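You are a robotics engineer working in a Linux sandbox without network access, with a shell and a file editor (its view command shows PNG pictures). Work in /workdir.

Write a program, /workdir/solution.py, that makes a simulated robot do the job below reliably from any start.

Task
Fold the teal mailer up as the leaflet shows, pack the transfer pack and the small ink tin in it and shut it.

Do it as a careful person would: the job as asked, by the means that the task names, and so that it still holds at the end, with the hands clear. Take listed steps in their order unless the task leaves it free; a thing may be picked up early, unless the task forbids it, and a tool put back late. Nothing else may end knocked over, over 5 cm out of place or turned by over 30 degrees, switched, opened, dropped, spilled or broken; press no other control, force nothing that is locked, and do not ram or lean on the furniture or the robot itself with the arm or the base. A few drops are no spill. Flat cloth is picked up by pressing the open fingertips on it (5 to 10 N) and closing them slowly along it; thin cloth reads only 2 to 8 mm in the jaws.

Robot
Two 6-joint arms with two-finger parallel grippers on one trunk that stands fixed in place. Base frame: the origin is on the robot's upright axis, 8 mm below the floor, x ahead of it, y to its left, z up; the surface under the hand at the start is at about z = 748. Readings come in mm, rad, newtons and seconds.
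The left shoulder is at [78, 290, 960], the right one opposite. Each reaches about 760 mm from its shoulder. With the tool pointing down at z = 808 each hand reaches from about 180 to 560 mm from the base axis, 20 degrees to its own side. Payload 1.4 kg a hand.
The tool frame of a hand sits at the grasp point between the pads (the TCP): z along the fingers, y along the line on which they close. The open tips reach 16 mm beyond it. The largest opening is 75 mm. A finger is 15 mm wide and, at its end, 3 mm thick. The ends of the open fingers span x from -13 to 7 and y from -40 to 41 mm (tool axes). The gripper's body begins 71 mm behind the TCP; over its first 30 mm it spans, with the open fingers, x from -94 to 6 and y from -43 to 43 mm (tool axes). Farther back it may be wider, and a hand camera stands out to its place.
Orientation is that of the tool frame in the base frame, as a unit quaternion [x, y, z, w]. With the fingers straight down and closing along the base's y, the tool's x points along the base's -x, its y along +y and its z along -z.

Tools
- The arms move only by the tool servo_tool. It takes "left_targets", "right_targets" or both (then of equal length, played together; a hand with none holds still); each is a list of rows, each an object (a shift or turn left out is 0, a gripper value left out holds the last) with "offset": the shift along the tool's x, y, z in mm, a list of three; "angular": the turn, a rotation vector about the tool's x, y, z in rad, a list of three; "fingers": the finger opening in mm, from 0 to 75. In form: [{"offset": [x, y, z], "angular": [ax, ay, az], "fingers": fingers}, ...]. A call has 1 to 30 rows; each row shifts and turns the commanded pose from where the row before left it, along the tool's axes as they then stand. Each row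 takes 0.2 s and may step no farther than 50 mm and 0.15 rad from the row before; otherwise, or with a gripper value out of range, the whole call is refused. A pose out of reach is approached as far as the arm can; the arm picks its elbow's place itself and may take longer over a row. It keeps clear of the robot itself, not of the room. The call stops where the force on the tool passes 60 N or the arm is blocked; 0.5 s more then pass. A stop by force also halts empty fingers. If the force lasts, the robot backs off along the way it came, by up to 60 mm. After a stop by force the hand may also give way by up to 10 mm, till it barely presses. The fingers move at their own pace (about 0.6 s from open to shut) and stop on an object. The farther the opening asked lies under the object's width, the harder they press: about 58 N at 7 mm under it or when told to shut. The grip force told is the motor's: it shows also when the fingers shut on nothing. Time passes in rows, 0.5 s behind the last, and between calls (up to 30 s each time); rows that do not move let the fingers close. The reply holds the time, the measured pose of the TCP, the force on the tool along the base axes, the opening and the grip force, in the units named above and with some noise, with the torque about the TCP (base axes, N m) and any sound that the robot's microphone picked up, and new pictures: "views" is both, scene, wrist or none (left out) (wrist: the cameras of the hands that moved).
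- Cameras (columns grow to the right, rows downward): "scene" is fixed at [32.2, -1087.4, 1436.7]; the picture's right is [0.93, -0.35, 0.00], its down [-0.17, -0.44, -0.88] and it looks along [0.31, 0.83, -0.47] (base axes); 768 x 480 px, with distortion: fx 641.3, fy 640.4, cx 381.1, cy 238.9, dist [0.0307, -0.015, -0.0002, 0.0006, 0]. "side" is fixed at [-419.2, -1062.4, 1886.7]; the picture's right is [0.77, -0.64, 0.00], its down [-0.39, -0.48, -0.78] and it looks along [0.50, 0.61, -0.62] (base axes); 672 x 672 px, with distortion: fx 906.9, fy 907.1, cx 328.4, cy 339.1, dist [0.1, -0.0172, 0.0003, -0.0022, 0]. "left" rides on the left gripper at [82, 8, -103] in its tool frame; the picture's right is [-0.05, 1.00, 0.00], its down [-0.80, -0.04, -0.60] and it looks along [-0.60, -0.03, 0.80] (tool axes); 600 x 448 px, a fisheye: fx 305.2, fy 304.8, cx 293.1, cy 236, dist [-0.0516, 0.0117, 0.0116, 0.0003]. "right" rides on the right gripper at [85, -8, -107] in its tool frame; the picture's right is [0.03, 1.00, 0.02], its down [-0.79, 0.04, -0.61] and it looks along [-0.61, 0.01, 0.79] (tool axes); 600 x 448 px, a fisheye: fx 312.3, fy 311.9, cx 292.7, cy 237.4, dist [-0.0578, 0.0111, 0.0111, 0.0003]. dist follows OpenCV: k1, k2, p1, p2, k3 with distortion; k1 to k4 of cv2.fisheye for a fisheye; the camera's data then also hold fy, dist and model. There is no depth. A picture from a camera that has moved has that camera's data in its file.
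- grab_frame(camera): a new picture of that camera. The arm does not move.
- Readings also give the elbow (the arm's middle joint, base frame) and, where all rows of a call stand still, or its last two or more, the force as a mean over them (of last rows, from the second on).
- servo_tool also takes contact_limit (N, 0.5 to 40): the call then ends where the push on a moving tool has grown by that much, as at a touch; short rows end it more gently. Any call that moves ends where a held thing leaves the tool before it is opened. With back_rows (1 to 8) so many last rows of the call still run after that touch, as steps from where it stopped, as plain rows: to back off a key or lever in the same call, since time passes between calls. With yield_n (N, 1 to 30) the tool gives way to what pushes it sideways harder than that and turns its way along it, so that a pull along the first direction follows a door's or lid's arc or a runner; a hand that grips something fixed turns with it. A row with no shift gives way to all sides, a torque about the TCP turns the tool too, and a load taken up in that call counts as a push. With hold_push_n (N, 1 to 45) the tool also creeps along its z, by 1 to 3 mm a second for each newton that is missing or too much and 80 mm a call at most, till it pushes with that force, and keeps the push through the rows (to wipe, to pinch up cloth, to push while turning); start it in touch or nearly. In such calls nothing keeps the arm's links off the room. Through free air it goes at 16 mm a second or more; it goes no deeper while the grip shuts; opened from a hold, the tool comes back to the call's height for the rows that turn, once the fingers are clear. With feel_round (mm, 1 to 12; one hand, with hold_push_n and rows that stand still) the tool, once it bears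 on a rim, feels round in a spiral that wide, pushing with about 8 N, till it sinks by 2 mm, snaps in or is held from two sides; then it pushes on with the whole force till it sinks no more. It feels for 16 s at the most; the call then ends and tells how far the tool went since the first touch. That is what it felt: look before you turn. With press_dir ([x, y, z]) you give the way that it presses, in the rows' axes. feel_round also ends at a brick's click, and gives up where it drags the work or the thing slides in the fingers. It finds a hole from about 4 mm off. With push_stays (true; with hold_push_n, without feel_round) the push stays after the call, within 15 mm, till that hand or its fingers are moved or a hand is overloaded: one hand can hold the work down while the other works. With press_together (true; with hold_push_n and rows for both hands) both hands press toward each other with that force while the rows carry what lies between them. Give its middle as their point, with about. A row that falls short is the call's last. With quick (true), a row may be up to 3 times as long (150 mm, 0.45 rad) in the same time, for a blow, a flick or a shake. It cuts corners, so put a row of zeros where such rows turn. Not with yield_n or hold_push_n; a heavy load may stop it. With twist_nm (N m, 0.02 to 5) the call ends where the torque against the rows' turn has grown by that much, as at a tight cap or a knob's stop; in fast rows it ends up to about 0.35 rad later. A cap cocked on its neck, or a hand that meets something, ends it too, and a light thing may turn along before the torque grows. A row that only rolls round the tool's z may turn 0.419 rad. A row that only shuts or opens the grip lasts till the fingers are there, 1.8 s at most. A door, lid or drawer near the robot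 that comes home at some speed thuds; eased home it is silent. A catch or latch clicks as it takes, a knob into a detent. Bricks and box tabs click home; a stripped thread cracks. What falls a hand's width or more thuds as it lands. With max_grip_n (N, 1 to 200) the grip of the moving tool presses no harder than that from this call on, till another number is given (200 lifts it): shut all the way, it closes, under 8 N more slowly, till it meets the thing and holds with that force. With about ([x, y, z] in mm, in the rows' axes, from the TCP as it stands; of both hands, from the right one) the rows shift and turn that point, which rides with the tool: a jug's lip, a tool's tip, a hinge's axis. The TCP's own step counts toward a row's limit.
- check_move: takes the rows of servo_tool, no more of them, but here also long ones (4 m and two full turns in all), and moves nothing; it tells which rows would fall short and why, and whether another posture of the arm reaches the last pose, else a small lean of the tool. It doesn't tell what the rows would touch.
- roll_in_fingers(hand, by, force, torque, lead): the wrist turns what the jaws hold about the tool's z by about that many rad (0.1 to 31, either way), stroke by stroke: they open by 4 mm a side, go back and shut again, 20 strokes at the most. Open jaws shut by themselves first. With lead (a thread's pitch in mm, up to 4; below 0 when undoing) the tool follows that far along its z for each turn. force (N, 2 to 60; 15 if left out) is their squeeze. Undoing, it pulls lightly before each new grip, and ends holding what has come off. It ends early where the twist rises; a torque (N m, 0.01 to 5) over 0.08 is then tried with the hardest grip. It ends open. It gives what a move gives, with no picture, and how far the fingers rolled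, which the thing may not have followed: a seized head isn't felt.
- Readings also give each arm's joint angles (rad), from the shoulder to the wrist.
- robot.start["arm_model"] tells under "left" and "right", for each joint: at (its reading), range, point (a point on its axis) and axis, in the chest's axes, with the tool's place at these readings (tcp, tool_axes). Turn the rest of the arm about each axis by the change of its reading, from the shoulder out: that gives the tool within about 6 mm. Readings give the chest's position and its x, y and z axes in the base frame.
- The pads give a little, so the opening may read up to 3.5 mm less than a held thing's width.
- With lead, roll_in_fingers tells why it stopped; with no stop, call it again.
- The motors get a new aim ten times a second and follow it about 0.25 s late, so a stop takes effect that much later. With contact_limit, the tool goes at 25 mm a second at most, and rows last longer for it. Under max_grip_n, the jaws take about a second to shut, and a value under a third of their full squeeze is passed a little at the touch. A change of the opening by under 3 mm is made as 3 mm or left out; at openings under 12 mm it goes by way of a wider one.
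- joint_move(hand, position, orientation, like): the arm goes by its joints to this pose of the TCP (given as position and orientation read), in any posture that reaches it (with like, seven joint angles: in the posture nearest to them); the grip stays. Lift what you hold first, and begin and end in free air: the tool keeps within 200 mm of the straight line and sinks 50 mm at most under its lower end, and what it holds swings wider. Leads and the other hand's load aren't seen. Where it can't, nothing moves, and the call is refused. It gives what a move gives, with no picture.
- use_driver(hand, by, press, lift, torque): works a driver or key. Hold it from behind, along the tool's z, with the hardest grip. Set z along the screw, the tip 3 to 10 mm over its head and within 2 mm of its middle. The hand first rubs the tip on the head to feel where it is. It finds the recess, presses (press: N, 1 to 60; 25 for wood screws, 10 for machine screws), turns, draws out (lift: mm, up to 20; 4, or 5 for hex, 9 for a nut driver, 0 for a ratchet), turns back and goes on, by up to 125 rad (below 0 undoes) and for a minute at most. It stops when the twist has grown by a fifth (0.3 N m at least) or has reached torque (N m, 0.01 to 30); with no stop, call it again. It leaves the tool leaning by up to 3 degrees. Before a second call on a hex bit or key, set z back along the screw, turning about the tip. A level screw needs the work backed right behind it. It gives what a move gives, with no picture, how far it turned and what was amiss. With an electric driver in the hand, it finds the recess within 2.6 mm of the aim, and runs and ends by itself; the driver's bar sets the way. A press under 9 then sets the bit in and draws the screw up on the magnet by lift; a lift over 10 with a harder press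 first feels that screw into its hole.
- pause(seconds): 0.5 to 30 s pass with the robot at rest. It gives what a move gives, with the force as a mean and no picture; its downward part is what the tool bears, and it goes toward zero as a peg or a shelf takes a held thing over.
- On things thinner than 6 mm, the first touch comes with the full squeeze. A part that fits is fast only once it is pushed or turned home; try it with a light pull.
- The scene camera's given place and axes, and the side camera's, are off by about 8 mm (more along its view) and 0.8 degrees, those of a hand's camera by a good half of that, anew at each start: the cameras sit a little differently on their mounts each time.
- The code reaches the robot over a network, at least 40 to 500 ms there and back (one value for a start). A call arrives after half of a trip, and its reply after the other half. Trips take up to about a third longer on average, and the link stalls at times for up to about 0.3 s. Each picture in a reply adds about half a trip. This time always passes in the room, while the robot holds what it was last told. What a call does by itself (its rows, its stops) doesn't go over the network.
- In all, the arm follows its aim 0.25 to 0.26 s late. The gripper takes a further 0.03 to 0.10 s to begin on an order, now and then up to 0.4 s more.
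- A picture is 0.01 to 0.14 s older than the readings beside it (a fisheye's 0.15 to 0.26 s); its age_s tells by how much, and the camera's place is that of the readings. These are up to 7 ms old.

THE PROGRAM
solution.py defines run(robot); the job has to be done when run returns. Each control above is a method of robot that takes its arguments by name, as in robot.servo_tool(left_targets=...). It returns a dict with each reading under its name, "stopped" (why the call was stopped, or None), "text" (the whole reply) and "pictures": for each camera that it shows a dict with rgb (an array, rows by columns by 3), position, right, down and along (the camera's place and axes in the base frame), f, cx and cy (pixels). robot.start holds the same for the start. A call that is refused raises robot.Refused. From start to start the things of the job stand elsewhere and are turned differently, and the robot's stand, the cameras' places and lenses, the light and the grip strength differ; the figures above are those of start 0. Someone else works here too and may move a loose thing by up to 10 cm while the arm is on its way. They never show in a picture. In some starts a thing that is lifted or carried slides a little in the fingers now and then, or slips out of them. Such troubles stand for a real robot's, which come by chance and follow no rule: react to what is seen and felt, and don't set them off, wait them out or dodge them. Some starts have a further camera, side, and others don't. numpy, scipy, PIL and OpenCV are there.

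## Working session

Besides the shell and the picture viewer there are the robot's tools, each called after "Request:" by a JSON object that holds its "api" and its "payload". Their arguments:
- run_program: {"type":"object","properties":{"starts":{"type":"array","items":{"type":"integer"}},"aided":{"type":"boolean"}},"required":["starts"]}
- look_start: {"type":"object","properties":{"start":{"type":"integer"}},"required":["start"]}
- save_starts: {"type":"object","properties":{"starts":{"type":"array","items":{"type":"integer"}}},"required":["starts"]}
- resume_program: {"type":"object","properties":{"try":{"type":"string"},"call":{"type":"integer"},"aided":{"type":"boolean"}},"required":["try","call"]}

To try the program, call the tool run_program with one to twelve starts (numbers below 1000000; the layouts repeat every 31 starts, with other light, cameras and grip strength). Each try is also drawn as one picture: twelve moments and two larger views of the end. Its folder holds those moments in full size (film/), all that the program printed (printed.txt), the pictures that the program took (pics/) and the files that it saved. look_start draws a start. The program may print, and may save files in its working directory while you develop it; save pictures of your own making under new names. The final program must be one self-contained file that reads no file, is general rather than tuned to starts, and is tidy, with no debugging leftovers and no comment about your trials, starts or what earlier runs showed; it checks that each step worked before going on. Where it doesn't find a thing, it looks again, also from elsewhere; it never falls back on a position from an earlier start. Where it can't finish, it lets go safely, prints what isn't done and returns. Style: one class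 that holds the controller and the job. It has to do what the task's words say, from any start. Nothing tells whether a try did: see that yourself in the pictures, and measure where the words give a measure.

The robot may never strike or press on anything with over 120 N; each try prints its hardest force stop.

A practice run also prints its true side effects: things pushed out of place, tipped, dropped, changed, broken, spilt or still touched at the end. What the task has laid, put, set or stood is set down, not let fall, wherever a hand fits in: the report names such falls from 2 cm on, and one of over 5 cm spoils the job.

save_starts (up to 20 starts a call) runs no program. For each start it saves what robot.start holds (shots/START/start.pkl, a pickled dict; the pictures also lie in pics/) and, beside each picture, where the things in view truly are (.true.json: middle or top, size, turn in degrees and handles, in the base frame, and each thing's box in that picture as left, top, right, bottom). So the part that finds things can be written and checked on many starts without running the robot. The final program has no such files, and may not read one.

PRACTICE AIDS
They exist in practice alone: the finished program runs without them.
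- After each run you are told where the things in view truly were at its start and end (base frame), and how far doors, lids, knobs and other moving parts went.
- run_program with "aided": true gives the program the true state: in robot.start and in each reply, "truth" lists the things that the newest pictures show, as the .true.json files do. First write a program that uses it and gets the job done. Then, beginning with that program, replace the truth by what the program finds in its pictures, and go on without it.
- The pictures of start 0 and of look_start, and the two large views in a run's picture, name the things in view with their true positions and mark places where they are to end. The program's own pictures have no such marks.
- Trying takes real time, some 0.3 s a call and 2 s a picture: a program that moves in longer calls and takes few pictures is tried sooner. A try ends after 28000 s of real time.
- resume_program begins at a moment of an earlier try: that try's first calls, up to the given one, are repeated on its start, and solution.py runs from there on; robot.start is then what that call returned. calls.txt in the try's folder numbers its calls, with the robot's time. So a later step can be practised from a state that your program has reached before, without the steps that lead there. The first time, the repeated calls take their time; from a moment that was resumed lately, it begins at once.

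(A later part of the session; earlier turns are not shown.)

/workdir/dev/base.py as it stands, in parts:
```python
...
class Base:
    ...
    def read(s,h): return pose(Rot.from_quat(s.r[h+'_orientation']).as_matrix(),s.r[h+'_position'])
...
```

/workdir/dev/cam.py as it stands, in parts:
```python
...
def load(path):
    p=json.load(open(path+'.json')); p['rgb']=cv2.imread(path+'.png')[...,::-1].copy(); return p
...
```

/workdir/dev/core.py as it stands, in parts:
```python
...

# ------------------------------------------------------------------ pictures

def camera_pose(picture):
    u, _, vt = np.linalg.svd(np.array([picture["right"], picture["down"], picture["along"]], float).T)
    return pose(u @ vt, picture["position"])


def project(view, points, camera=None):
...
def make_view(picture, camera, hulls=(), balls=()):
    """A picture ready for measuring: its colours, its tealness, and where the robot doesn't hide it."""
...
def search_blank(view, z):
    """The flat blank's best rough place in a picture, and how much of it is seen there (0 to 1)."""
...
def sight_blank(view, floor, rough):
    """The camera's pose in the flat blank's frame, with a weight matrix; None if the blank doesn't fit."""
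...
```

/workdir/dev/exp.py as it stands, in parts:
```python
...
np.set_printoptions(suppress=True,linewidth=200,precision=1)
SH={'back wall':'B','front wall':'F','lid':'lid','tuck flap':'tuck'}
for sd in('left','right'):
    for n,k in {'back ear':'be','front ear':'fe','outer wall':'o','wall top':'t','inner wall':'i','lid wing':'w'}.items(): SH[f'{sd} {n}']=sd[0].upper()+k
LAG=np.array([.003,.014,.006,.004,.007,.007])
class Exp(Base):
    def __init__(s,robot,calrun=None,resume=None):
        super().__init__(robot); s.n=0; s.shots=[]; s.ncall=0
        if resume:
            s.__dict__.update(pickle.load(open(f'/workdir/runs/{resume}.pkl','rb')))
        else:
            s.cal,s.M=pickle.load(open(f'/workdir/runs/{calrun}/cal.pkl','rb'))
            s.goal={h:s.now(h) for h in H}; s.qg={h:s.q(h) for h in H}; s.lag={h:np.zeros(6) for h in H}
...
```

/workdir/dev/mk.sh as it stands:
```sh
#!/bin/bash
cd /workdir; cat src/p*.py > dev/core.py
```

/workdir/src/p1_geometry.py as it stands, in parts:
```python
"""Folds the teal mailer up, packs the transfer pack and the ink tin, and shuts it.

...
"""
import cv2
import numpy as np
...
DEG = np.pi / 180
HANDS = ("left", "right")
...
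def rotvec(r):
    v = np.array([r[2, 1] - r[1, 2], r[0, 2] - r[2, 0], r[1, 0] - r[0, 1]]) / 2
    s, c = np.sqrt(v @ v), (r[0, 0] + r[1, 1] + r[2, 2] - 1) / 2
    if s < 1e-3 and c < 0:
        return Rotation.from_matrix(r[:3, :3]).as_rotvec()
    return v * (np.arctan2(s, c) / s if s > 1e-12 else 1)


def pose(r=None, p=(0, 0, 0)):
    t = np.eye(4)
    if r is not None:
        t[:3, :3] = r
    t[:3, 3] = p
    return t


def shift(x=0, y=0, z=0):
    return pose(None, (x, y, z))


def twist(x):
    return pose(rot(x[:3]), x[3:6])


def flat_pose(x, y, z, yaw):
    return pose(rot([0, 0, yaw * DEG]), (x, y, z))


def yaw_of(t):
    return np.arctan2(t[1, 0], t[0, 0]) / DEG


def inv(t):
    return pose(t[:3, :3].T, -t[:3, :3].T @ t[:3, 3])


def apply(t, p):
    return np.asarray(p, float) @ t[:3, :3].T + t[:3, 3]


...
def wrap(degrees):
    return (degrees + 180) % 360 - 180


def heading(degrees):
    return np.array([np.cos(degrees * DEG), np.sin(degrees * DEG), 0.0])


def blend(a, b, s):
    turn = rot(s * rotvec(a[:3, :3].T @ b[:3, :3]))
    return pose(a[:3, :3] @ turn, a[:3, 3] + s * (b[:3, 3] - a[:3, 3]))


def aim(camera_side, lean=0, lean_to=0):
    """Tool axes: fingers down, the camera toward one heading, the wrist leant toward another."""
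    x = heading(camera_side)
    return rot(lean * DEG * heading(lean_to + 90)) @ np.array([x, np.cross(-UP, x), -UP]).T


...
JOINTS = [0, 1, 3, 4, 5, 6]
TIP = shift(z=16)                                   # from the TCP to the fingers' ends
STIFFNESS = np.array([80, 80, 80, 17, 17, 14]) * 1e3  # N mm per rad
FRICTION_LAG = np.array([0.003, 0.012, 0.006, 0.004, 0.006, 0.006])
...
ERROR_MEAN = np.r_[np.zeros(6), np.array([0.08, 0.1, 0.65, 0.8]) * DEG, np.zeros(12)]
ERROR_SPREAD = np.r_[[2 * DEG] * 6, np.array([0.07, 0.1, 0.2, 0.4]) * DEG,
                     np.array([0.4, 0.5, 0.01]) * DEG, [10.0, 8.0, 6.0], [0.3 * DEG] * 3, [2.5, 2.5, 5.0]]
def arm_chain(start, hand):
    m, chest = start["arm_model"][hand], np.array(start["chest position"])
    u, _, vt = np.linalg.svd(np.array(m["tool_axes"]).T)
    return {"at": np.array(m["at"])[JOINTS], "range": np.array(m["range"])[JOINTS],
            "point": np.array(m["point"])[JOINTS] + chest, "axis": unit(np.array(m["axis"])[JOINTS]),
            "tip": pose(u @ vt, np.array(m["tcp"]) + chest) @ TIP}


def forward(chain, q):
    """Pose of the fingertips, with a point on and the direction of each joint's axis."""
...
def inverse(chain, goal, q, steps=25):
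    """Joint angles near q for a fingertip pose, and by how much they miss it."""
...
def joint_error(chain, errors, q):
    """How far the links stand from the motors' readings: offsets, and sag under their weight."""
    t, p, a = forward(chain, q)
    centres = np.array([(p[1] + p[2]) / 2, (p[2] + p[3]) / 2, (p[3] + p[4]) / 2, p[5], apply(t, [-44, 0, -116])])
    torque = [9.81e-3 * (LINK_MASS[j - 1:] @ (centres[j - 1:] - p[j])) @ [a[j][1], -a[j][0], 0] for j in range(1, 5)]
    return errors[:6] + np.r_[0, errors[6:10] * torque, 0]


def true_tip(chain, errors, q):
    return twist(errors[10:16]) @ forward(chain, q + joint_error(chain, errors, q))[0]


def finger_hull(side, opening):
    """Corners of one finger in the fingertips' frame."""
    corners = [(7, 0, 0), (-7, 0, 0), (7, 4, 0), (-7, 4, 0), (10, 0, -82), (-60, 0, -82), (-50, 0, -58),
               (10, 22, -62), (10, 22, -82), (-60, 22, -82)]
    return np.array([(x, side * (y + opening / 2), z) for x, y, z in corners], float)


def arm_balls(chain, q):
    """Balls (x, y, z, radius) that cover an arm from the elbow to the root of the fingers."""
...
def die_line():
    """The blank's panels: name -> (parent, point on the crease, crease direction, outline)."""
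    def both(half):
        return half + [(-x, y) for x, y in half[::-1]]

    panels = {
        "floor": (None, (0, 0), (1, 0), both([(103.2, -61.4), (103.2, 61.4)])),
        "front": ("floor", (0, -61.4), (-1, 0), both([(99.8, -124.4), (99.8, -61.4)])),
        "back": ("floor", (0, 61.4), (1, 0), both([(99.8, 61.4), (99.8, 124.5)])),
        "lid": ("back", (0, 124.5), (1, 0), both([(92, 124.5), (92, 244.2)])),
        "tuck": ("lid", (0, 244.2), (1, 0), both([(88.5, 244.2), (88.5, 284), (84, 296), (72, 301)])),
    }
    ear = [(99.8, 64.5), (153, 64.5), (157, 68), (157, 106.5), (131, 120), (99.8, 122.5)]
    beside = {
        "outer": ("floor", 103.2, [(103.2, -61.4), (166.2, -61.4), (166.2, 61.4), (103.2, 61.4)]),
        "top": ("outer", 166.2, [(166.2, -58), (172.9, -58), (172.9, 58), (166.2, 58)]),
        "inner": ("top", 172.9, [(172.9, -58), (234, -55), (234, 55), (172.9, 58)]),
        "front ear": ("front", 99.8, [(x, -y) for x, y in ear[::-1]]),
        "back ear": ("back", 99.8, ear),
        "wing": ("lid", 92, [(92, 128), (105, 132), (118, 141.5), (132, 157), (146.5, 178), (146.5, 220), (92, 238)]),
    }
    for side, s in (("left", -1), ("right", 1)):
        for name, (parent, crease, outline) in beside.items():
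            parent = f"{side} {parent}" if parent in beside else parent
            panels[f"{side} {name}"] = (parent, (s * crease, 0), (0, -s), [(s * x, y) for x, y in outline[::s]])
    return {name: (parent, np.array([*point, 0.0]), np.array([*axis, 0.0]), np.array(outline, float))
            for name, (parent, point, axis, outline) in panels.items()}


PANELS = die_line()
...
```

```bash
cd /workdir; sed -i 's/^import cv2$/from collections import namedtuple\n\nimport cv2/' src/p1_geometry.py
cat > src/p3_motion.py <<'E'


# ------------------------------------------------------------------ the job

Stance = namedtuple("Stance", "pose opening press")   # fingertips' pose, mm between them, N downward
SIDE = {"left": -1, "right": 1}
OTHER = {"left": "right", "right": "left"}
TABLE_Z, TABLE_Z_SPREAD = 742.0, 8.0
FRONT = flat_pose(0, 0, 0, -90)                       # the base frame, turned like the mailer at work


class MailerJob:
    """Drives both arms and does the job. A step that goes wrong raises RuntimeError."""

    def __init__(self, robot):
        self.robot = robot
        self.reply = robot.start
        self.chain = {hand: arm_chain(robot.start, hand) for hand in HANDS}
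        self.errors = {hand: ERROR_MEAN.copy() for hand in HANDS}
        self.mount = {hand: inv(self.read_pose(hand)) @ camera_pose(robot.start["pictures"][hand]) for hand in HANDS}
        self.command, self.aimed, self.lag, self.goal = {}, {}, {}, {}
        for hand in HANDS:
            self.take_over(hand)
        self.sightings, self.placements, self.fixed = [], [], {}
        self.floor = None
        self.angles = dict.fromkeys(PANELS, 0.0)

    # ---------------------------------------------------------- moving

    def read_pose(self, hand):
        turn = Rotation.from_quat(self.reply[f"{hand}_orientation"]).as_matrix()
        return pose(turn, self.reply[f"{hand}_position"]) @ TIP

    def joints(self, hand):
        return inverse(self.chain[hand], self.read_pose(hand), np.array(self.reply[f"{hand}_joint angles"])[JOINTS])[0]

    def tip(self, hand):
        return true_tip(self.chain[hand], self.errors[hand], self.joints(hand))

    def width(self, hand):
        return self.reply[f"{hand}_gripper_width"]

    def take_over(self, hand):
        """Goes on from where the arm has got to."""
        self.command[hand], self.aimed[hand], self.lag[hand] = self.read_pose(hand), self.joints(hand), np.zeros(6)
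        self.goal[hand] = Stance(self.tip(hand), self.width(hand), 0)

    def stance(self, hand, point, tool, opening=0, finger=0, press=0, frame=None):
        """A stance given for the right hand in the mailer's frame; the left hand gets its mirror image.

        With finger (1 or -1, along the tool's y) the point is that finger's tip, else the middle.
        """
        local = pose(tool, point) @ shift(y=-finger * opening / 2)
        local = np.diag([SIDE[hand], 1, 1, 1]) @ local @ np.diag([1, SIDE[hand], 1, 1])
        return Stance((self.floor if frame is None else frame) @ local, opening, press)

    def solve(self, hand, target, q):
        """The motor angles near q that truly put the fingertips at a pose; None if it is out of reach."""
        chain, errors = self.chain[hand], self.errors[hand]
        links, miss = inverse(chain, inv(twist(errors[10:16])) @ target, q + joint_error(chain, errors, q))
        q = links - joint_error(chain, errors, links - joint_error(chain, errors, links))
        within = (q > chain["range"][:, 0] + 0.03).all() and (q < chain["range"][:, 1] - 0.03).all()
        return q if miss < 1 and within else None

    def plan(self, hand, stances):
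        """The servo rows for a run of stances, allowing for the joints' friction and softness."""
        chain, q, lag, command = self.chain[hand], self.aimed[hand], self.lag[hand], self.command[hand]
        opening, rows = self.goal[hand].opening, []
        for stance, following in zip(stances, stances[1:] + stances[-1:]):
            before, q = q, self.solve(hand, stance.pose, q)
            if q is None:
                raise RuntimeError(f"the {hand} hand can't reach {stance.pose[:3, 3].round()}")
            lag = np.clip(lag + 2 * (q - before), -FRICTION_LAG, FRICTION_LAG)
            tip, points, axes = forward(chain, q)
            give = -stance.press * np.cross(axes, tip[:3, 3] - points)[:, 2] / STIFFNESS
            last, command = command, forward(chain, q + lag + give)[0]
            step = TIP @ inv(last) @ command @ inv(TIP)
            rows.append({"offset": step[:3, 3].tolist(), "angular": rotvec(step).tolist()})
            change = abs(stance.opening - opening)
            if change >= 4 or (change > 0.5 and following.opening == stance.opening):
                opening = rows[-1]["fingers"] = float(np.clip(stance.opening, 0, 75))
        return rows, (q, lag, command, stances[-1])

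    def move(self, paths, step=35, **options):
        """Takes one or both hands through their stances, together and on straight lines."""
        dense = {hand: [self.goal[hand]] for hand in paths}
        for k in range(max(map(len, paths.values()))):
            legs = {hand: (dense[hand][-1], path[min(k, len(path) - 1)]) for hand, path in paths.items()}
            count = 1 + int(max(max(np.linalg.norm((b.pose - a.pose)[:3, 3]) / step, abs(b.press - a.press) / 4,
                                    np.linalg.norm(rotvec(inv(a.pose) @ b.pose)) / 0.11,
                                    abs(b.opening - a.opening) / min(step, 20)) for a, b in legs.values()))
            for hand, (a, b) in legs.items():
                dense[hand] += [Stance(blend(a.pose, b.pose, s), a.opening + s * (b.opening - a.opening),
                                       a.press + s * (b.press - a.press)) for s in np.arange(1, count) / count] + [b]
        plans = {hand: self.plan(hand, stances[1:]) for hand, stances in dense.items()}
        for hand, (rows, state) in plans.items():
            self.aimed[hand], self.lag[hand], self.command[hand], self.goal[hand] = state
        for k in range(0, len(rows), 30):
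            targets = {f"{hand}_targets": plan[0][k:k + 30] for hand, plan in plans.items()}
            self.reply = self.robot.servo_tool(**targets, **options)
            trouble = self.reply["stopped"] or [f"{key}: {why}" for key, why in self.reply.items() if "out of reach" in key]
            if trouble:
                for hand in paths:
                    self.take_over(hand)
                raise RuntimeError(f"a move was cut short ({trouble})")

    def go(self, hand, *stances, **options):
        self.move({hand: stances}, **options)

    def jump(self, hand, stance):
        """Goes to a stance in free air by the joints, which also makes the commanded pose known exactly."""
        q = self.solve(hand, stance.pose, self.aimed[hand])
        command = forward(self.chain[hand], q)[0]
        self.reply = self.robot.joint_move(hand=hand, position=(command @ inv(TIP))[:3, 3].tolist(),
                                           orientation=Rotation.from_matrix(command[:3, :3]).as_quat().tolist())
        self.aimed[hand], self.lag[hand], self.command[hand] = q, np.zeros(6), command
        self.goal[hand] = stance._replace(opening=self.goal[hand].opening)

    def lookout(self, hand, turn=25):
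        """High over the table, looking ahead and by so many degrees toward the other hand."""
        point = np.array([300, 60, 1050]) + 260 * heading(90 + turn)
        return self.stance(hand, point, aim(turn - 90, 25, turn - 90), frame=FRONT)
E
cat > src/p4_seeing.py <<'E'

    # ---------------------------------------------------------- seeing

    def camera(self, hand, q, errors):
        return true_tip(self.chain[hand], errors, q) @ self.mount[hand] @ twist(errors[16:])

    def view(self, name):
        """A new picture of a hand's camera or a fixed one, with the arms masked out."""
        picture = self.robot.grab_frame(camera=name)["pictures"][name]
        hulls, balls = [], []
        for hand in HANDS:
            q, errors = self.joints(hand), self.errors[hand]
            hulls += [apply(self.tip(hand), finger_hull(side, self.width(hand))) for side in (-1, 1)]
            arm = arm_balls(self.chain[hand], q + joint_error(self.chain[hand], errors, q))
            arm[:, :3] = apply(twist(errors[10:16]), arm[:, :3])
            balls += list(arm[:-3] if hand == name else arm)
        if name in HANDS:
            return make_view(picture, self.camera(name, self.joints(name), self.errors[name]), hulls, balls)
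        return make_view(picture, self.fixed.get(name, camera_pose(picture)), hulls, balls)

    def settle(self):
        self.reply = self.robot.pause(seconds=0.5)

    def sight(self, hand):
        """Measures a hand's camera against the flat blank, and learns the arm's errors from it."""
        view = self.view(hand)
        known = sum(s[0] == hand for s in self.sightings)
        seen = sight_blank(view, self.floor, known < 4) if known else None
        if seen is None:
            guess, score = search_blank(view, self.floor[2, 3] if self.placements else TABLE_Z)
            seen = sight_blank(view, guess, True) if score > 0.35 else None
        if seen is None:
            return False
        found = view["pose"] @ inv(seen[0])
        if not self.placements or (known and apart(found, self.floor) > (12 if known >= 4 else 40)):
            self.placements.append([*found[:2, 3], yaw_of(found)])
        self.sightings.append((hand, len(self.placements) - 1, self.joints(hand), *seen))
        self.adjust()
        return True

    def adjust(self):
        """Fits both arms' errors, the table's height and the blank's places to all sightings."""
        count = len(self.placements)
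        mean = np.r_[ERROR_MEAN, ERROR_MEAN, TABLE_Z, np.ravel(self.placements)]
        spread = np.r_[ERROR_SPREAD, ERROR_SPREAD, TABLE_Z_SPREAD, [300, 300, 90] * count]
        x = np.r_[self.errors["left"], self.errors["right"], mean[44:]]

        def miss(own, hand, q, camera, weight):
            e = inv(flat_pose(own[23], own[24], own[22], own[25]) @ camera) @ self.camera(hand, q, own[:22])
            return weight @ np.r_[rotvec(e), e[:3, 3]]

        for _ in range(2):
            r, j = np.zeros((len(self.sightings), 6)), np.zeros((len(self.sightings), 6, len(x)))
            for n, (hand, place, *seen) in enumerate(self.sightings):
                own = np.r_[22 * HANDS.index(hand) + np.arange(22), 44, 45 + 3 * place + np.arange(3)]
                r[n] = miss(x[own], hand, *seen)
                j[n][:, own] = np.array([miss(x[own] + d, hand, *seen) - r[n] for d in np.diag(spread[own] * 1e-4)]).T / 1e-4
            trust = np.ones(len(r))
            for _ in range(4):
                information = np.einsum("n,nia,nib->ab", trust, j, j) + np.eye(len(x))
                step = -np.linalg.solve(information, np.einsum("n,nia,ni->a", trust, j, r) + (x - mean) / spread)
                trust = 1 / (1 + ((r + j @ step) ** 2).sum(1) / 30)
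            x = x + step * spread
        self.errors = {"left": x[:22], "right": x[22:44]}
        self.placements = x[45:].reshape(-1, 3).tolist()
        self.floor = flat_pose(x[-3], x[-2], x[44], x[-1])

    def survey(self):
        for hand in HANDS:
            self.jump(hand, self.lookout(hand, 45))
        for turn in (45, 10, -30):
            self.move({hand: [self.lookout(hand, turn)] for hand in HANDS})
            self.settle()
            for hand in HANDS:
                self.sight(hand)

    def calibrate(self):
        """Shows each hand's camera the flat blank from postures like those of the work."""
        postures = [((150, -40, 120), (-90, 40, 0)), ((130, 90, 140), (-70, 55, -30)), ((70, 40, 200), (-60, 30, -70)),
                    ((60, 20, 150), (-10, 45, -90)), ((70, -10, 110), (25, 10, -60)), ((40, 0, 130), (-10, 25, 0)),
                    ((-10, -40, 130), (-130, 20, 0)), ((80, -70, 110), (-90, 0, 0))]
        for hand in HANDS:
            for point, tool in postures:
                self.go(hand, self.stance(hand, point, aim(*tool)))
                self.settle()
                self.sight(hand)
            self.go(hand, self.lookout(hand, 0))
E
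cat > dev/lab.py <<'E'
import os,pickle,time,glob,traceback
os.system('/workdir/dev/mk.sh')
from core import *
np.set_printoptions(suppress=True,linewidth=200,precision=1)
NAMES={'back':'back wall','front':'front wall','lid':'lid','tuck':'tuck flap'}; SH={'back':'B','front':'F','lid':'lid','tuck':'tuck'}
for sd in HANDS:
    for n,t,k in(('back ear','back ear','be'),('front ear','front ear','fe'),('outer','outer wall','o'),('top','wall top','t'),('inner','inner wall','i'),('wing','lid wing','w')):
        NAMES[f'{sd} {n}']=f'{sd} {t}'; SH[f'{sd} {n}']=sd[0].upper()+k
class Spy:
    def __init__(s,robot,lab): s._r=robot; s.lab=lab; s.start=robot.start; s.Refused=robot.Refused
    def __getattr__(s,n):
        f=getattr(s._r,n)
        def g(**k):
            s.lab.calls+=1; r=f(**k)
            if 'truth' in r and r.get('pictures'): s.lab.truth.update({t['name']:t for t in r['truth']})
            for key in r:
                if 'sound' in key or 'heard' in key: s.lab.log('   SOUND',key,r[key])
            return r
        return g
class Lab(MailerJob):
    def __init__(s,robot,resume=None):
        s.logf=open('log.txt','w'); s.shots=[]; s.calls=0; s.truth={}; s.t0=time.time()
        if resume:
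            s.__dict__.update(pickle.load(open(glob.glob(f'/workdir/runs/{resume}.pkl')[0],'rb'))); s.robot=Spy(robot,s)
        else: super().__init__(Spy(robot,s))
    def log(s,*a): print(*a,file=s.logf,flush=True)
    def save(s,name):
        pickle.dump({k:v for k,v in s.__dict__.items() if k not in('robot','logf','shots','t0')},open(name+'.pkl','wb')); s.log('SAVED',name,'call',s.calls,'clock',s.reply['clock'],'real',round(time.time()-s.t0))
    def own(s,h): return apply(inv(s.floor),s.tip(h)[:3,3])*[SIDE[h],1,1]
    def true_floor(s):
        m=s.truth['teal mailer']; return flat_pose(*m['centre'],m['yaw'])
    def anchor(s): s.world=s.floor@inv(s.true_floor())
    def cheat(s):
        z=s.floor[2,3]; s.floor=s.world@s.true_floor(); s.floor[2,3]=z
        s.angles.update({k:s.truth['teal mailer '+n]['now'] for k,n in NAMES.items() if 'teal mailer '+n in s.truth})
    def shot(s,im,tag):
        im=cv2.resize(im,(480,360),interpolation=cv2.INTER_AREA); cv2.putText(im,tag,(5,20),0,.6,(0,0,255),2); s.shots.append(im)
        S=s.shots+[s.shots[0]*0]*(-len(s.shots)%4); cv2.imwrite('m.png',np.vstack([np.hstack(S[i:i+4]) for i in range(0,len(S),4)]))
    def peek(s,tag,cams=('scene',),show=True):
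        T={}
        for c in cams:
            r=s.robot.grab_frame(camera=c); T.update({t['name']:t for t in r.get('truth',[])}); p=r['pictures'][c]; im=p['rgb'][...,::-1]
            if c in('scene','side'):
                u=project(p,apply(s.floor,[0,30,80]),camera_pose(p)); w=520*p['f']/np.linalg.norm(s.floor[:3,3]-p['position'])
                im=cv2.warpAffine(im,np.array([[w/480,0,u[0]-w/2],[0,w/480,u[1]-w*3/8]]),(480,360),flags=cv2.INTER_CUBIC|cv2.WARP_INVERSE_MAP)
            if show: s.shot(im,tag)
        a=' '.join(f"{SH[k]}={T['teal mailer '+n]['now']:.0f}" for k,n in NAMES.items() if 'teal mailer '+n in T and abs(T['teal mailer '+n]['now'])>.6)
        m=T.get('teal mailer'); mm=''
        if m and hasattr(s,'world'):
            d=inv(s.floor)@s.world@s.true_floor(); mm=f"box{d[:3,3].round().astype(int)} yaw{yaw_of(d):.0f} tilt{m['tilt']}"
        s.log(tag,'|',a,'|',mm,*[f"{h[0]}{s.own(h).round().astype(int)} e{(s.floor[:3,:3].T@(s.tip(h)-s.goal[h].pose)[:3,3]*[SIDE[h],1,1]).round().astype(int)} w{s.width(h):.0f}" for h in HANDS if s.own(h)[2]<280])
E
cat > solution.py <<'E'
import sys; sys.path.insert(0,'/workdir/dev')
from lab import *
class L(Lab):
    def sight(s,h):
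        before=s.tip(h); t=time.time(); ok=super().sight(h)
        s.log(h,ok,len(s.placements),'tipchange',(s.tip(h)-before)[:3,3],'floor',s.floor[:3,3],round(yaw_of(s.floor),1),round(time.time()-t,1)); return ok
    def view(s,n):
        v=super().view(n)
        if len(s.shots)<8: s.shot((v['rgb']*(0.6+0.4*v['clear'][...,None]))[...,::-1].astype(np.uint8),n)
        return v
def run(robot):
    s=L(robot); s.survey(); s.calibrate(); s.peek('cal',show=False); s.anchor(); s.save('cal')
E
cat > L <<'E'
#!/bin/bash
for d in $(ls -d /workdir/runs/* | sort | tail -${1:-1}); do echo $d; cat $d/log.txt; tail -5 $d/printed.txt; cp $d/m.png /workdir/v/m.png 2>/dev/null; done
E
```

```text
(no output)
```

Request:
{"api": "run_program", "payload": {"starts": [8], "aided": true}}

```text
start 8: the program crashed; ended at 7 s after 7 calls; force stops 0; side effects: none; picture: runs/010_start8/film.png
truly, at the start (base frame, mm): teal mailer middle [378.0, -43.0, 740.0], turned -82.0 degrees; transfer pack middle [332.0, 269.0, 748.0], turned -17.0 degrees; teal mailer inside top [382.0, -43.0, 742.0], turned -82.0 degrees; small ink tin middle [333.0, -390.0, 749.0], turned 147.0 degrees; teal mailer left wall top middle [356.0, 125.0, 740.0], turned to 0.0 degrees (shut 90.0, open 0.0); teal mailer left outer wall middle [361.0, 90.0, 740.0], turned to 0.0 degrees (shut 90.0, open 0.0); teal mailer left inner wall middle [352.0, 159.0, 740.0], turned to 0.0 degrees (shut 90.0, open 0.0); teal mailer left front ear middle [271.0, 71.0, 740.0], turned to -0.0 degrees (shut 90.0, open 0.0); teal mailer right front ear middle [304.0, -182.0, 740.0], turned to -0.0 degrees (shut 90.0, open 0.0); teal mailer left back ear middle [453.0, 95.0, 740.0], turned to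 0.0 degrees (shut 90.0, open 0.0); teal mailer front wall middle [286.0, -56.0, 740.0], turned to 0.0 degrees (shut 90.0, open 0.0); teal mailer right outer wall middle [396.0, -177.0, 740.0], turned to 0.0 degrees (shut 90.0, open 0.0); teal mailer right wall top middle [401.0, -212.0, 740.0], turned to 0.0 degrees (shut 90.0, open 0.0); teal mailer right inner wall middle [405.0, -246.0, 740.0], turned to 0.0 degrees (shut 90.0, open 0.0); teal mailer back wall middle [471.0, -31.0, 740.0], turned to -0.0 degrees (shut 90.0, open 0.0); teal mailer right back ear middle [486.0, -158.0, 740.0], turned to 0.0 degrees (shut 90.0, open 0.0)
truly, at the end (base frame, mm): teal mailer middle [378.0, -43.0, 740.0], turned -82.0 degrees; transfer pack middle [332.0, 269.0, 748.0], turned -17.0 degrees; teal mailer inside top [382.0, -43.0, 742.0], turned -82.0 degrees; small ink tin middle [333.0, -390.0, 749.0], turned 147.0 degrees; teal mailer left front ear middle [271.0, 71.0, 740.0], turned to -0.0 degrees (shut 90.0, open 0.0); teal mailer front wall middle [286.0, -56.0, 740.0], turned to 0.0 degrees (shut 90.0, open 0.0); teal mailer left wall top middle [356.0, 125.0, 740.0], turned to 0.0 degrees (shut 90.0, open 0.0); teal mailer left inner wall middle [352.0, 159.0, 740.0], turned to 0.0 degrees (shut 90.0, open 0.0); teal mailer right front ear middle [304.0, -182.0, 740.0], turned to -0.0 degrees (shut 90.0, open 0.0); teal mailer left outer wall middle [361.0, 90.0, 740.0], turned to 0.0 degrees (shut 90.0, open 0.0); teal mailer right outer wall middle [396.0, -177.0, 740.0], turned to 0.0 degrees (shut 90.0, open 0.0); teal mailer right wall top middle [401.0, -212.0, 740.0], turned to 0.0 degrees (shut 90.0, open 0.0); teal mailer left back ear middle [453.0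, 95.0, 740.0], turned to 0.0 degrees (shut 90.0, open 0.0); teal mailer right inner wall middle [405.0, -246.0, 740.0], turned to 0.0 degrees (shut 90.0, open 0.0); teal mailer back wall middle [471.0, -31.0, 740.0], turned to -0.0 degrees (shut 90.0, open 0.0); teal mailer right back ear middle [486.0, -158.0, 740.0], turned to 0.0 degrees (shut 90.0, open 0.0)
truly, parts that move: teal mailer left wall top turns from 90 (shut) to 0 (open) degrees: 0 at the start, 0 to 0 on the way, 0 at the end; teal mailer left outer wall turns from 90 (shut) to 0 (open) degrees: 0 at the start, 0 to 0 on the way, 0 at the end; teal mailer left inner wall turns from 90 (shut) to 0 (open) degrees: 0 at the start, 0 to 0 on the way, 0 at the end; teal mailer left front ear turns from 90 (shut) to 0 (open) degrees: -0 at the start, -0 to -0 on the way, -0 at the end; teal mailer right front ear turns from 90 (shut) to 0 (open) degrees: -0 at the start, -0 to -0 on the way, -0 at the end; teal mailer left back ear turns from 90 (shut) to 0 (open) degrees: 0 at the start, 0 to 0 on the way, 0 at the end; teal mailer front wall turns from 90 (shut) to 0 (open) degrees: 0 at the start, 0 to 0 on the way, 0 at the end; teal mailer right outer wall turns from 90 (shut) to 0 (open) degrees: 0 at the start, 0 to 0 on the way, 0 at the end
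Traceback (most recent call last):
  File "solution.py", line 12, in run
    s=L(robot); s.survey(); s.calibrate(); s.peek('cal',show=False); s.anchor(); s.save('cal')
                ~~~~~~~~^^
  File "/workdir/dev/core.py", line 626, in survey
    self.move({hand: [self.lookout(hand, turn)] for hand in HANDS})
    ~~~~~~~~~^^^^^^^^^^^^^^^^^^^^^^^^^^^^^^^^^^^^^^^^^^^^^^^^^^^^^^
  File "/workdir/dev/core.py", line 532, in move
    self.reply = self.robot.servo_tool(**targets, **options)
                 ~~~~~~~~~~~~~~~~~~~~~^^^^^^^^^^^^^^^^^^^^^^
  File "/workdir/dev/lab.py", line 14, in g
    s.lab.calls+=1; r=f(**k)
                      ~^^^^^
Refused: row 1 steps farther than a row can; nothing moved
```

```bash
cd /workdir; ./L
```

```text
/workdir/runs/010_start8
left True 1 tipchange [-1.5  0.4 -2.5] floor [372.8 -44.  741.5] -82.3 1.7
right True 1 tipchange [-3.1  3.6 11.2] floor [378.9 -45.4 742.4] -82.5 1.3
           ~~~~~~~~~~~~^^
Refused: row 1 steps farther than a row can; nothing moved
```

View /workdir/v/m.png

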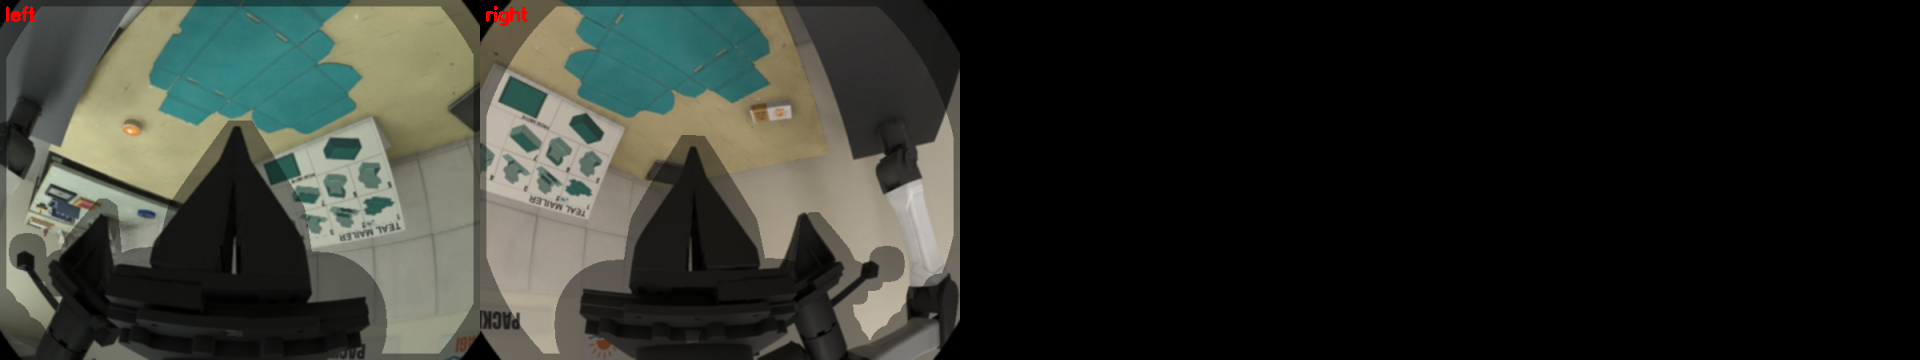

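```bash
cd /workdir; python3 - <<'E'
import re
p='src/p4_seeing.py'; s=open(p).read()
s=s.replace("""        self.placements = x[45:]""","""        for hand in HANDS:
            self.goal[hand] = self.goal[hand]._replace(pose=true_tip(self.chain[hand], self.errors[hand], self.aimed[hand]))
        self.placements = x[45:]""")
open(p,'w').write(s)
p='src/p3_motion.py'; s=open(p).read()
s=s.replace("[300, 60, 1050]) + 260","[300, 60, 1000]) + 260").replace("aim(turn - 90, 25, turn - 90)","aim(turn - 90, 12, turn - 90)")
open(p,'w').write(s)
E
cat > solution.py <<'E'
import sys; sys.path.insert(0,'/workdir/dev')
from lab import *
class L(Lab):
    def sight(s,h):
        before=s.tip(h); t=time.time(); ok=super().sight(h)
        s.log(h,ok,len(s.placements),'tipchange',(s.tip(h)-before)[:3,3],'floor',s.floor[:3,3],round(yaw_of(s.floor),1),round(time.time()-t,1)); return ok
    def view(s,n):
        v=super().view(n)
        if len(s.shots)<12: s.shot((v['rgb']*(0.6+0.4*v['clear'][...,None]))[...,::-1].astype(np.uint8),n)
        return v
def run(robot):
    s=L(robot); s.survey(); s.calibrate(); s.peek('cal',show=False); s.anchor(); s.save('cal')
E
```

```text
(no output)
```

Request:
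{"api": "run_program", "payload": {"starts": [8], "aided": true}}

```text
start 8: the program crashed; ended at 9 s after 9 calls; force stops 0; side effects: none; picture: runs/011_start8/film.png
truly, at the start (base frame, mm): teal mailer middle [378.0, -43.0, 740.0], turned -82.0 degrees; transfer pack middle [332.0, 269.0, 748.0], turned -17.0 degrees; teal mailer inside top [382.0, -43.0, 742.0], turned -82.0 degrees; small ink tin middle [333.0, -390.0, 749.0], turned 147.0 degrees; teal mailer left wall top middle [356.0, 125.0, 740.0], turned to 0.0 degrees (shut 90.0, open 0.0); teal mailer left outer wall middle [361.0, 90.0, 740.0], turned to 0.0 degrees (shut 90.0, open 0.0); teal mailer left inner wall middle [352.0, 159.0, 740.0], turned to 0.0 degrees (shut 90.0, open 0.0); teal mailer left front ear middle [271.0, 71.0, 740.0], turned to -0.0 degrees (shut 90.0, open 0.0); teal mailer right front ear middle [304.0, -182.0, 740.0], turned to -0.0 degrees (shut 90.0, open 0.0); teal mailer left back ear middle [453.0, 95.0, 740.0], turned to 0.0 degrees (shut 90.0, open 0.0); teal mailer front wall middle [286.0, -56.0, 740.0], turned to 0.0 degrees (shut 90.0, open 0.0); teal mailer right outer wall middle [396.0, -177.0, 740.0], turned to 0.0 degrees (shut 90.0, open 0.0); teal mailer right wall top middle [401.0, -212.0, 740.0], turned to 0.0 degrees (shut 90.0, open 0.0); teal mailer right inner wall middle [405.0, -246.0, 740.0], turned to 0.0 degrees (shut 90.0, open 0.0); teal mailer back wall middle [471.0, -31.0, 740.0], turned to -0.0 degrees (shut 90.0, open 0.0); teal mailer right back ear middle [486.0, -158.0, 740.0], turned to 0.0 degrees (shut 90.0, open 0.0)
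truly, at the end (base frame, mm): teal mailer middle [378.0, -43.0, 740.0], turned -82.0 degrees; transfer pack middle [332.0, 269.0, 748.0], turned -17.0 degrees; teal mailer inside top [382.0, -43.0, 742.0], turned -82.0 degrees; small ink tin middle [333.0, -390.0, 749.0], turned 147.0 degrees; teal mailer right front ear middle [304.0, -182.0, 740.0], turned to -0.0 degrees (shut 90.0, open 0.0); teal mailer right inner wall middle [405.0, -246.0, 740.0], turned to 0.0 degrees (shut 90.0, open 0.0); teal mailer right wall top middle [401.0, -212.0, 740.0], turned to 0.0 degrees (shut 90.0, open 0.0); teal mailer right outer wall middle [396.0, -177.0, 740.0], turned to 0.0 degrees (shut 90.0, open 0.0); teal mailer left inner wall middle [352.0, 159.0, 740.0], turned to 0.0 degrees (shut 90.0, open 0.0); teal mailer left wall top middle [356.0, 125.0, 740.0], turned to 0.0 degrees (shut 90.0, open 0.0); teal mailer left outer wall middle [361.0, 90.0, 740.0], turned to 0.0 degrees (shut 90.0, open 0.0); teal mailer right back ear middle [486.0, -158.0, 740.0], turned to 0.0 degrees (shut 90.0, open 0.0); teal mailer left front ear middle [271.0, 71.0, 740.0], turned to -0.0 degrees (shut 90.0, open 0.0); teal mailer front wall middle [286.0, -56.0, 740.0], turned to 0.0 degrees (shut 90.0, open 0.0); teal mailer left back ear middle [453.0, 95.0, 740.0], turned to 0.0 degrees (shut 90.0, open 0.0); teal mailer back wall middle [471.0, -31.0, 740.0], turned to -0.0 degrees (shut 90.0, open 0.0)
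truly, parts that move: teal mailer left wall top turns from 90 (shut) to 0 (open) degrees: 0 at the start, 0 to 0 on the way, 0 at the end; teal mailer left outer wall turns from 90 (shut) to 0 (open) degrees: 0 at the start, 0 to 0 on the way, 0 at the end; teal mailer left inner wall turns from 90 (shut) to 0 (open) degrees: 0 at the start, 0 to 0 on the way, 0 at the end; teal mailer left front ear turns from 90 (shut) to 0 (open) degrees: -0 at the start, -0 to -0 on the way, -0 at the end; teal mailer right front ear turns from 90 (shut) to 0 (open) degrees: -0 at the start, -0 to -0 on the way, -0 at the end; teal mailer left back ear turns from 90 (shut) to 0 (open) degrees: 0 at the start, 0 to 0 on the way, 0 at the end; teal mailer front wall turns from 90 (shut) to 0 (open) degrees: 0 at the start, 0 to 0 on the way, 0 at the end; teal mailer right outer wall turns from 90 (shut) to 0 (open) degrees: 0 at the start, 0 to 0 on the way, 0 at the end
Traceback (most recent call last):
  File "solution.py", line 12, in run
    s=L(robot); s.survey(); s.calibrate(); s.peek('cal',show=False); s.anchor(); s.save('cal')
                ~~~~~~~~^^
  File "/workdir/dev/core.py", line 631, in survey
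    self.sight(hand)
    ~~~~~~~~~~^^^^^^
  File "solution.py", line 5, in sight
    before=s.tip(h); t=time.time(); ok=super().sight(h)
                                       ~~~~~~~~~~~~~^^^
  File "/workdir/dev/core.py", line 589, in sight
    if not self.placements or (known and apart(found, self.floor) > (12 if known >= 4 else 40)):
                                         ^^^^^
NameError: name 'apart' is not defined
```

```bash
cd /workdir; ./L
```

```text
/workdir/runs/011_start8
left True 1 tipchange [-2.4  0.7 -2.1] floor [370.4 -44.8 741.4] -82.5 1.5
right True 1 tipchange [-3.3  5.3  9. ] floor [378.3 -44.8 742.2] -82.5 1.4
                                       ~~~~~~~~~~~~~^^^
  File "/workdir/dev/core.py", line 589, in sight
    if not self.placements or (known and apart(found, self.floor) > (12 if known >= 4 else 40)):
                                         ^^^^^
NameError: name 'apart' is not defined
```

View /workdir/v/m.png

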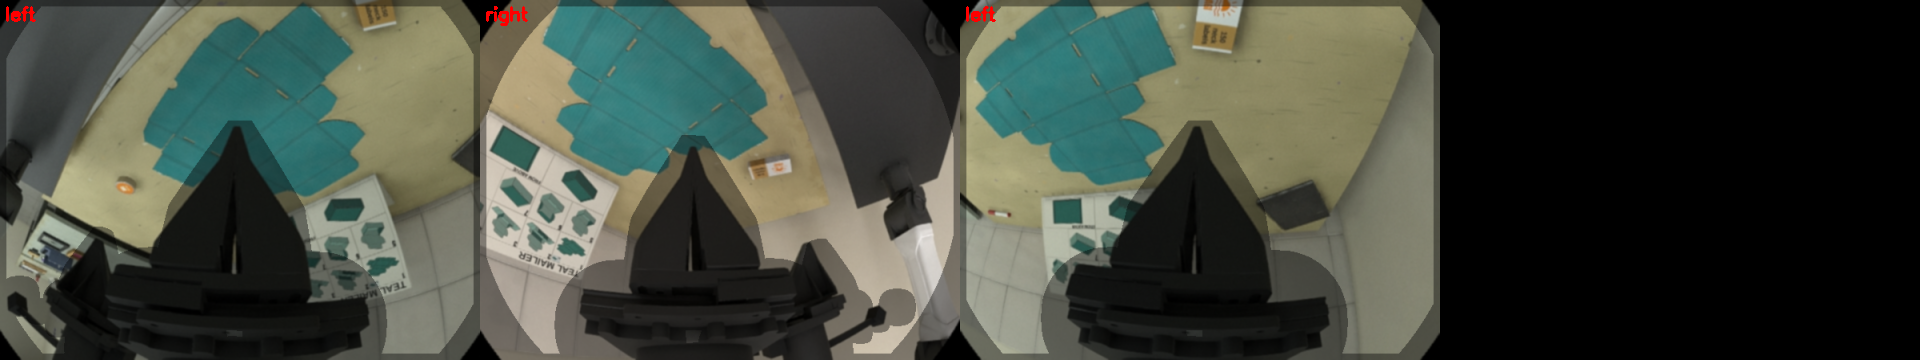

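```bash
cd /workdir; python3 - <<'E'
p='src/p1_geometry.py'; s=open(p).read()
s=s.replace('''def blend(a''','''def apart(a, b):
    """How far two places of the mailer differ, at about its side walls."""
    return np.linalg.norm((a - b)[:2, 3]) + 100 * DEG * abs(wrap(yaw_of(a) - yaw_of(b)))


def blend(a''')
open(p,'w').write(s)
E
cat > dev/dry.py <<'E'
"""dry run of solution.py on a perfect robot without physics: reach, row limits, arm clearance, names"""
import sys,runpy,symtable,builtins,os
os.makedirs('/tmp/dry',exist_ok=True); os.chdir('/tmp/dry')
import lab
from lab import *
def names(t,G):
    for sy in t.get_symbols():
        if sy.is_global() and sy.is_referenced() and sy.get_name() not in G and not hasattr(builtins,sy.get_name()): print('UNDEFINED',sy.get_name(),'in',t.get_name())
    for c in t.get_children(): names(c,G)
names(symtable.symtable(open('/workdir/dev/core.py').read(),'c','exec'),vars(lab))
class Fake:
    Refused=ValueError
    start=pickle.load(open('/workdir/shots/8/start.pkl','rb'))
    def servo_tool(s,**k):
        for h in HANDS:
            for r in k.get(h+'_targets',[]):
                if np.linalg.norm(r['offset'])>50 or np.linalg.norm(r['angular'])>.15: print('ROW TOO LONG',h,r)
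        return s.pause()
    def pause(s,**k):
        L=s.lab; r=dict(L.reply); r['stopped']=None
        for h in HANDS:
            T=forward(L.chain[h],L.aimed[h])[0]@inv(TIP); r[h+'_position']=T[:3,3]; r[h+'_orientation']=Rotation.from_matrix(T[:3,:3]).as_quat()
            r[h+'_joint angles']=np.insert(L.aimed[h],2,0); r[h+'_gripper_width']=L.goal[h].opening
        return r
    joint_move=pause
    def grab_frame(s,camera): return s.start
F=Fake(); init=Lab.__init__
def i2(s,*a,**k): init(s,*a,**k); F.lab=s; s.worst=999; s.dry=True
Lab.__init__=i2; plan=Lab.plan
def p2(s,h,st):
    q=s.aimed[h]; o=OTHER[h]; B=arm_balls(s.chain[o],s.aimed[o])
    for x in st:
        q2=s.solve(h,x.pose,q)
        if q2 is None: print('UNREACH',h,apply(inv(s.floor),x.pose[:3,3]),np.round(inverse(s.chain[h],x.pose,q)[0],2).tolist()); break
        q=q2; A=arm_balls(s.chain[h],q); s.worst=min(s.worst,(np.linalg.norm(A[:,None,:3]-B[None,:,:3],axis=2)-A[:,None,3]-B[None,:,3]).min())
    return plan(s,h,st)
Lab.plan=p2
def pk(s,tag,*a,**k):
    if s.worst<50: print(tag,'arms',round(s.worst))
    s.worst=999
Lab.peek=pk; Lab.cheat=lambda s:None
if len(sys.argv)<2: runpy.run_path('/workdir/solution.py')['run'](F)
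print('dry ok')
E
python3 dev/dry.py n; python3 - <<'E'
import sys; sys.path.insert(0,'dev')
import pickle
from core import *
class R: start=pickle.load(open('shots/8/start.pkl','rb'))
j=MailerJob(R)
P=[((150, -40, 120), (-90, 40, 0)), ((130, 90, 140), (-70, 55, -30)), ((70, 40, 200), (-60, 30, -70)),((60, 20, 150), (-10, 45, -90)), ((70, -10, 110), (25, 10, -60)), ((40, 0, 130), (-10, 25, 0)),((-10, -40, 130), (-130, 20, 0)), ((80, -70, 110), (-90, 0, 0))]
for cx in(340,380,420):
    j.floor=flat_pose(cx,0,740,-90); print(cx,[j.solve('right',j.stance('right',p,aim(*t)).pose,j.aimed['right']) is not None for p,t in P])
E
```

```text
dry ok
340 [True, True, True, True, True, True, True, True]
380 [True, True, True, True, True, True, True, True]
420 [True, True, True, True, True, True, True, True]
```

Request:
{"api": "run_program", "payload": {"starts": [8], "aided": true}}

```text
start 8: the program ran to its end; ended at 86 s after 65 calls; force stops 0; side effects: none; picture: runs/012_start8/film.png
truly, at the start (base frame, mm): teal mailer middle [378.0, -43.0, 740.0], turned -82.0 degrees; transfer pack middle [332.0, 269.0, 748.0], turned -17.0 degrees; teal mailer inside top [382.0, -43.0, 742.0], turned -82.0 degrees; small ink tin middle [333.0, -390.0, 749.0], turned 147.0 degrees; teal mailer left wall top middle [356.0, 125.0, 740.0], turned to 0.0 degrees (shut 90.0, open 0.0); teal mailer left outer wall middle [361.0, 90.0, 740.0], turned to 0.0 degrees (shut 90.0, open 0.0); teal mailer left inner wall middle [352.0, 159.0, 740.0], turned to 0.0 degrees (shut 90.0, open 0.0); teal mailer left front ear middle [271.0, 71.0, 740.0], turned to -0.0 degrees (shut 90.0, open 0.0); teal mailer right front ear middle [304.0, -182.0, 740.0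], turned to -0.0 degrees (shut 90.0, open 0.0); teal mailer left back ear middle [453.0, 95.0, 740.0], turned to 0.0 degrees (shut 90.0, open 0.0); teal mailer front wall middle [286.0, -56.0, 740.0], turned to 0.0 degrees (shut 90.0, open 0.0); teal mailer right outer wall middle [396.0, -177.0, 740.0], turned to 0.0 degrees (shut 90.0, open 0.0); teal mailer right wall top middle [401.0, -212.0, 740.0], turned to 0.0 degrees (shut 90.0, open 0.0); teal mailer right inner wall middle [405.0, -246.0, 740.0], turned to 0.0 degrees (shut 90.0, open 0.0); teal mailer back wall middle [471.0, -31.0, 740.0], turned to -0.0 degrees (shut 90.0, open 0.0); teal mailer right back ear middle [486.0, -158.0, 740.0], turned to 0.0 degrees (shut 90.0, open 0.0)
truly, at the end (base frame, mm): teal mailer middle [378.0, -43.0, 740.0], turned -82.0 degrees; transfer pack middle [332.0, 269.0, 748.0], turned -17.0 degrees; teal mailer inside top [382.0, -43.0, 742.0], turned -82.0 degrees; small ink tin middle [333.0, -390.0, 749.0], turned 147.0 degrees; teal mailer right inner wall middle [405.0, -246.0, 740.0], turned to 0.0 degrees (shut 90.0, open 0.0); teal mailer right wall top middle [401.0, -212.0, 740.0], turned to 0.0 degrees (shut 90.0, open 0.0); teal mailer right front ear middle [304.0, -182.0, 740.0], turned to -0.0 degrees (shut 90.0, open 0.0); teal mailer right outer wall middle [396.0, -177.0, 740.0], turned to 0.0 degrees (shut 90.0, open 0.0); teal mailer left inner wall middle [352.0, 159.0, 740.0], turned to 0.0 degrees (shut 90.0, open 0.0); teal mailer left wall top middle [356.0, 125.0, 740.0], turned to 0.0 degrees (shut 90.0, open 0.0); teal mailer left outer wall middle [361.0, 90.0, 740.0], turned to 0.0 degrees (shut 90.0, open 0.0); teal mailer right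 back ear middle [486.0, -158.0, 740.0], turned to 0.0 degrees (shut 90.0, open 0.0); teal mailer left front ear middle [271.0, 71.0, 740.0], turned to -0.0 degrees (shut 90.0, open 0.0); teal mailer left back ear middle [453.0, 95.0, 740.0], turned to 0.0 degrees (shut 90.0, open 0.0); teal mailer front wall middle [286.0, -56.0, 740.0], turned to 0.0 degrees (shut 90.0, open 0.0); teal mailer left lid wing middle [547.0, 95.0, 740.0], turned to 0.0 degrees (shut 90.0, open 0.0)
truly, parts that move: teal mailer left wall top turns from 90 (shut) to 0 (open) degrees: 0 at the start, 0 to 0 on the way, 0 at the end; teal mailer left outer wall turns from 90 (shut) to 0 (open) degrees: 0 at the start, 0 to 0 on the way, 0 at the end; teal mailer left inner wall turns from 90 (shut) to 0 (open) degrees: 0 at the start, 0 to 0 on the way, 0 at the end; teal mailer left front ear turns from 90 (shut) to 0 (open) degrees: -0 at the start, -0 to -0 on the way, -0 at the end; teal mailer right front ear turns from 90 (shut) to 0 (open) degrees: -0 at the start, -0 to -0 on the way, -0 at the end; teal mailer left back ear turns from 90 (shut) to 0 (open) degrees: 0 at the start, 0 to 0 on the way, 0 at the end; teal mailer front wall turns from 90 (shut) to 0 (open) degrees: 0 at the start, 0 to 0 on the way, 0 at the end; teal mailer right outer wall turns from 90 (shut) to 0 (open) degrees: 0 at the start, 0 to 0 on the way, 0 at the end
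```

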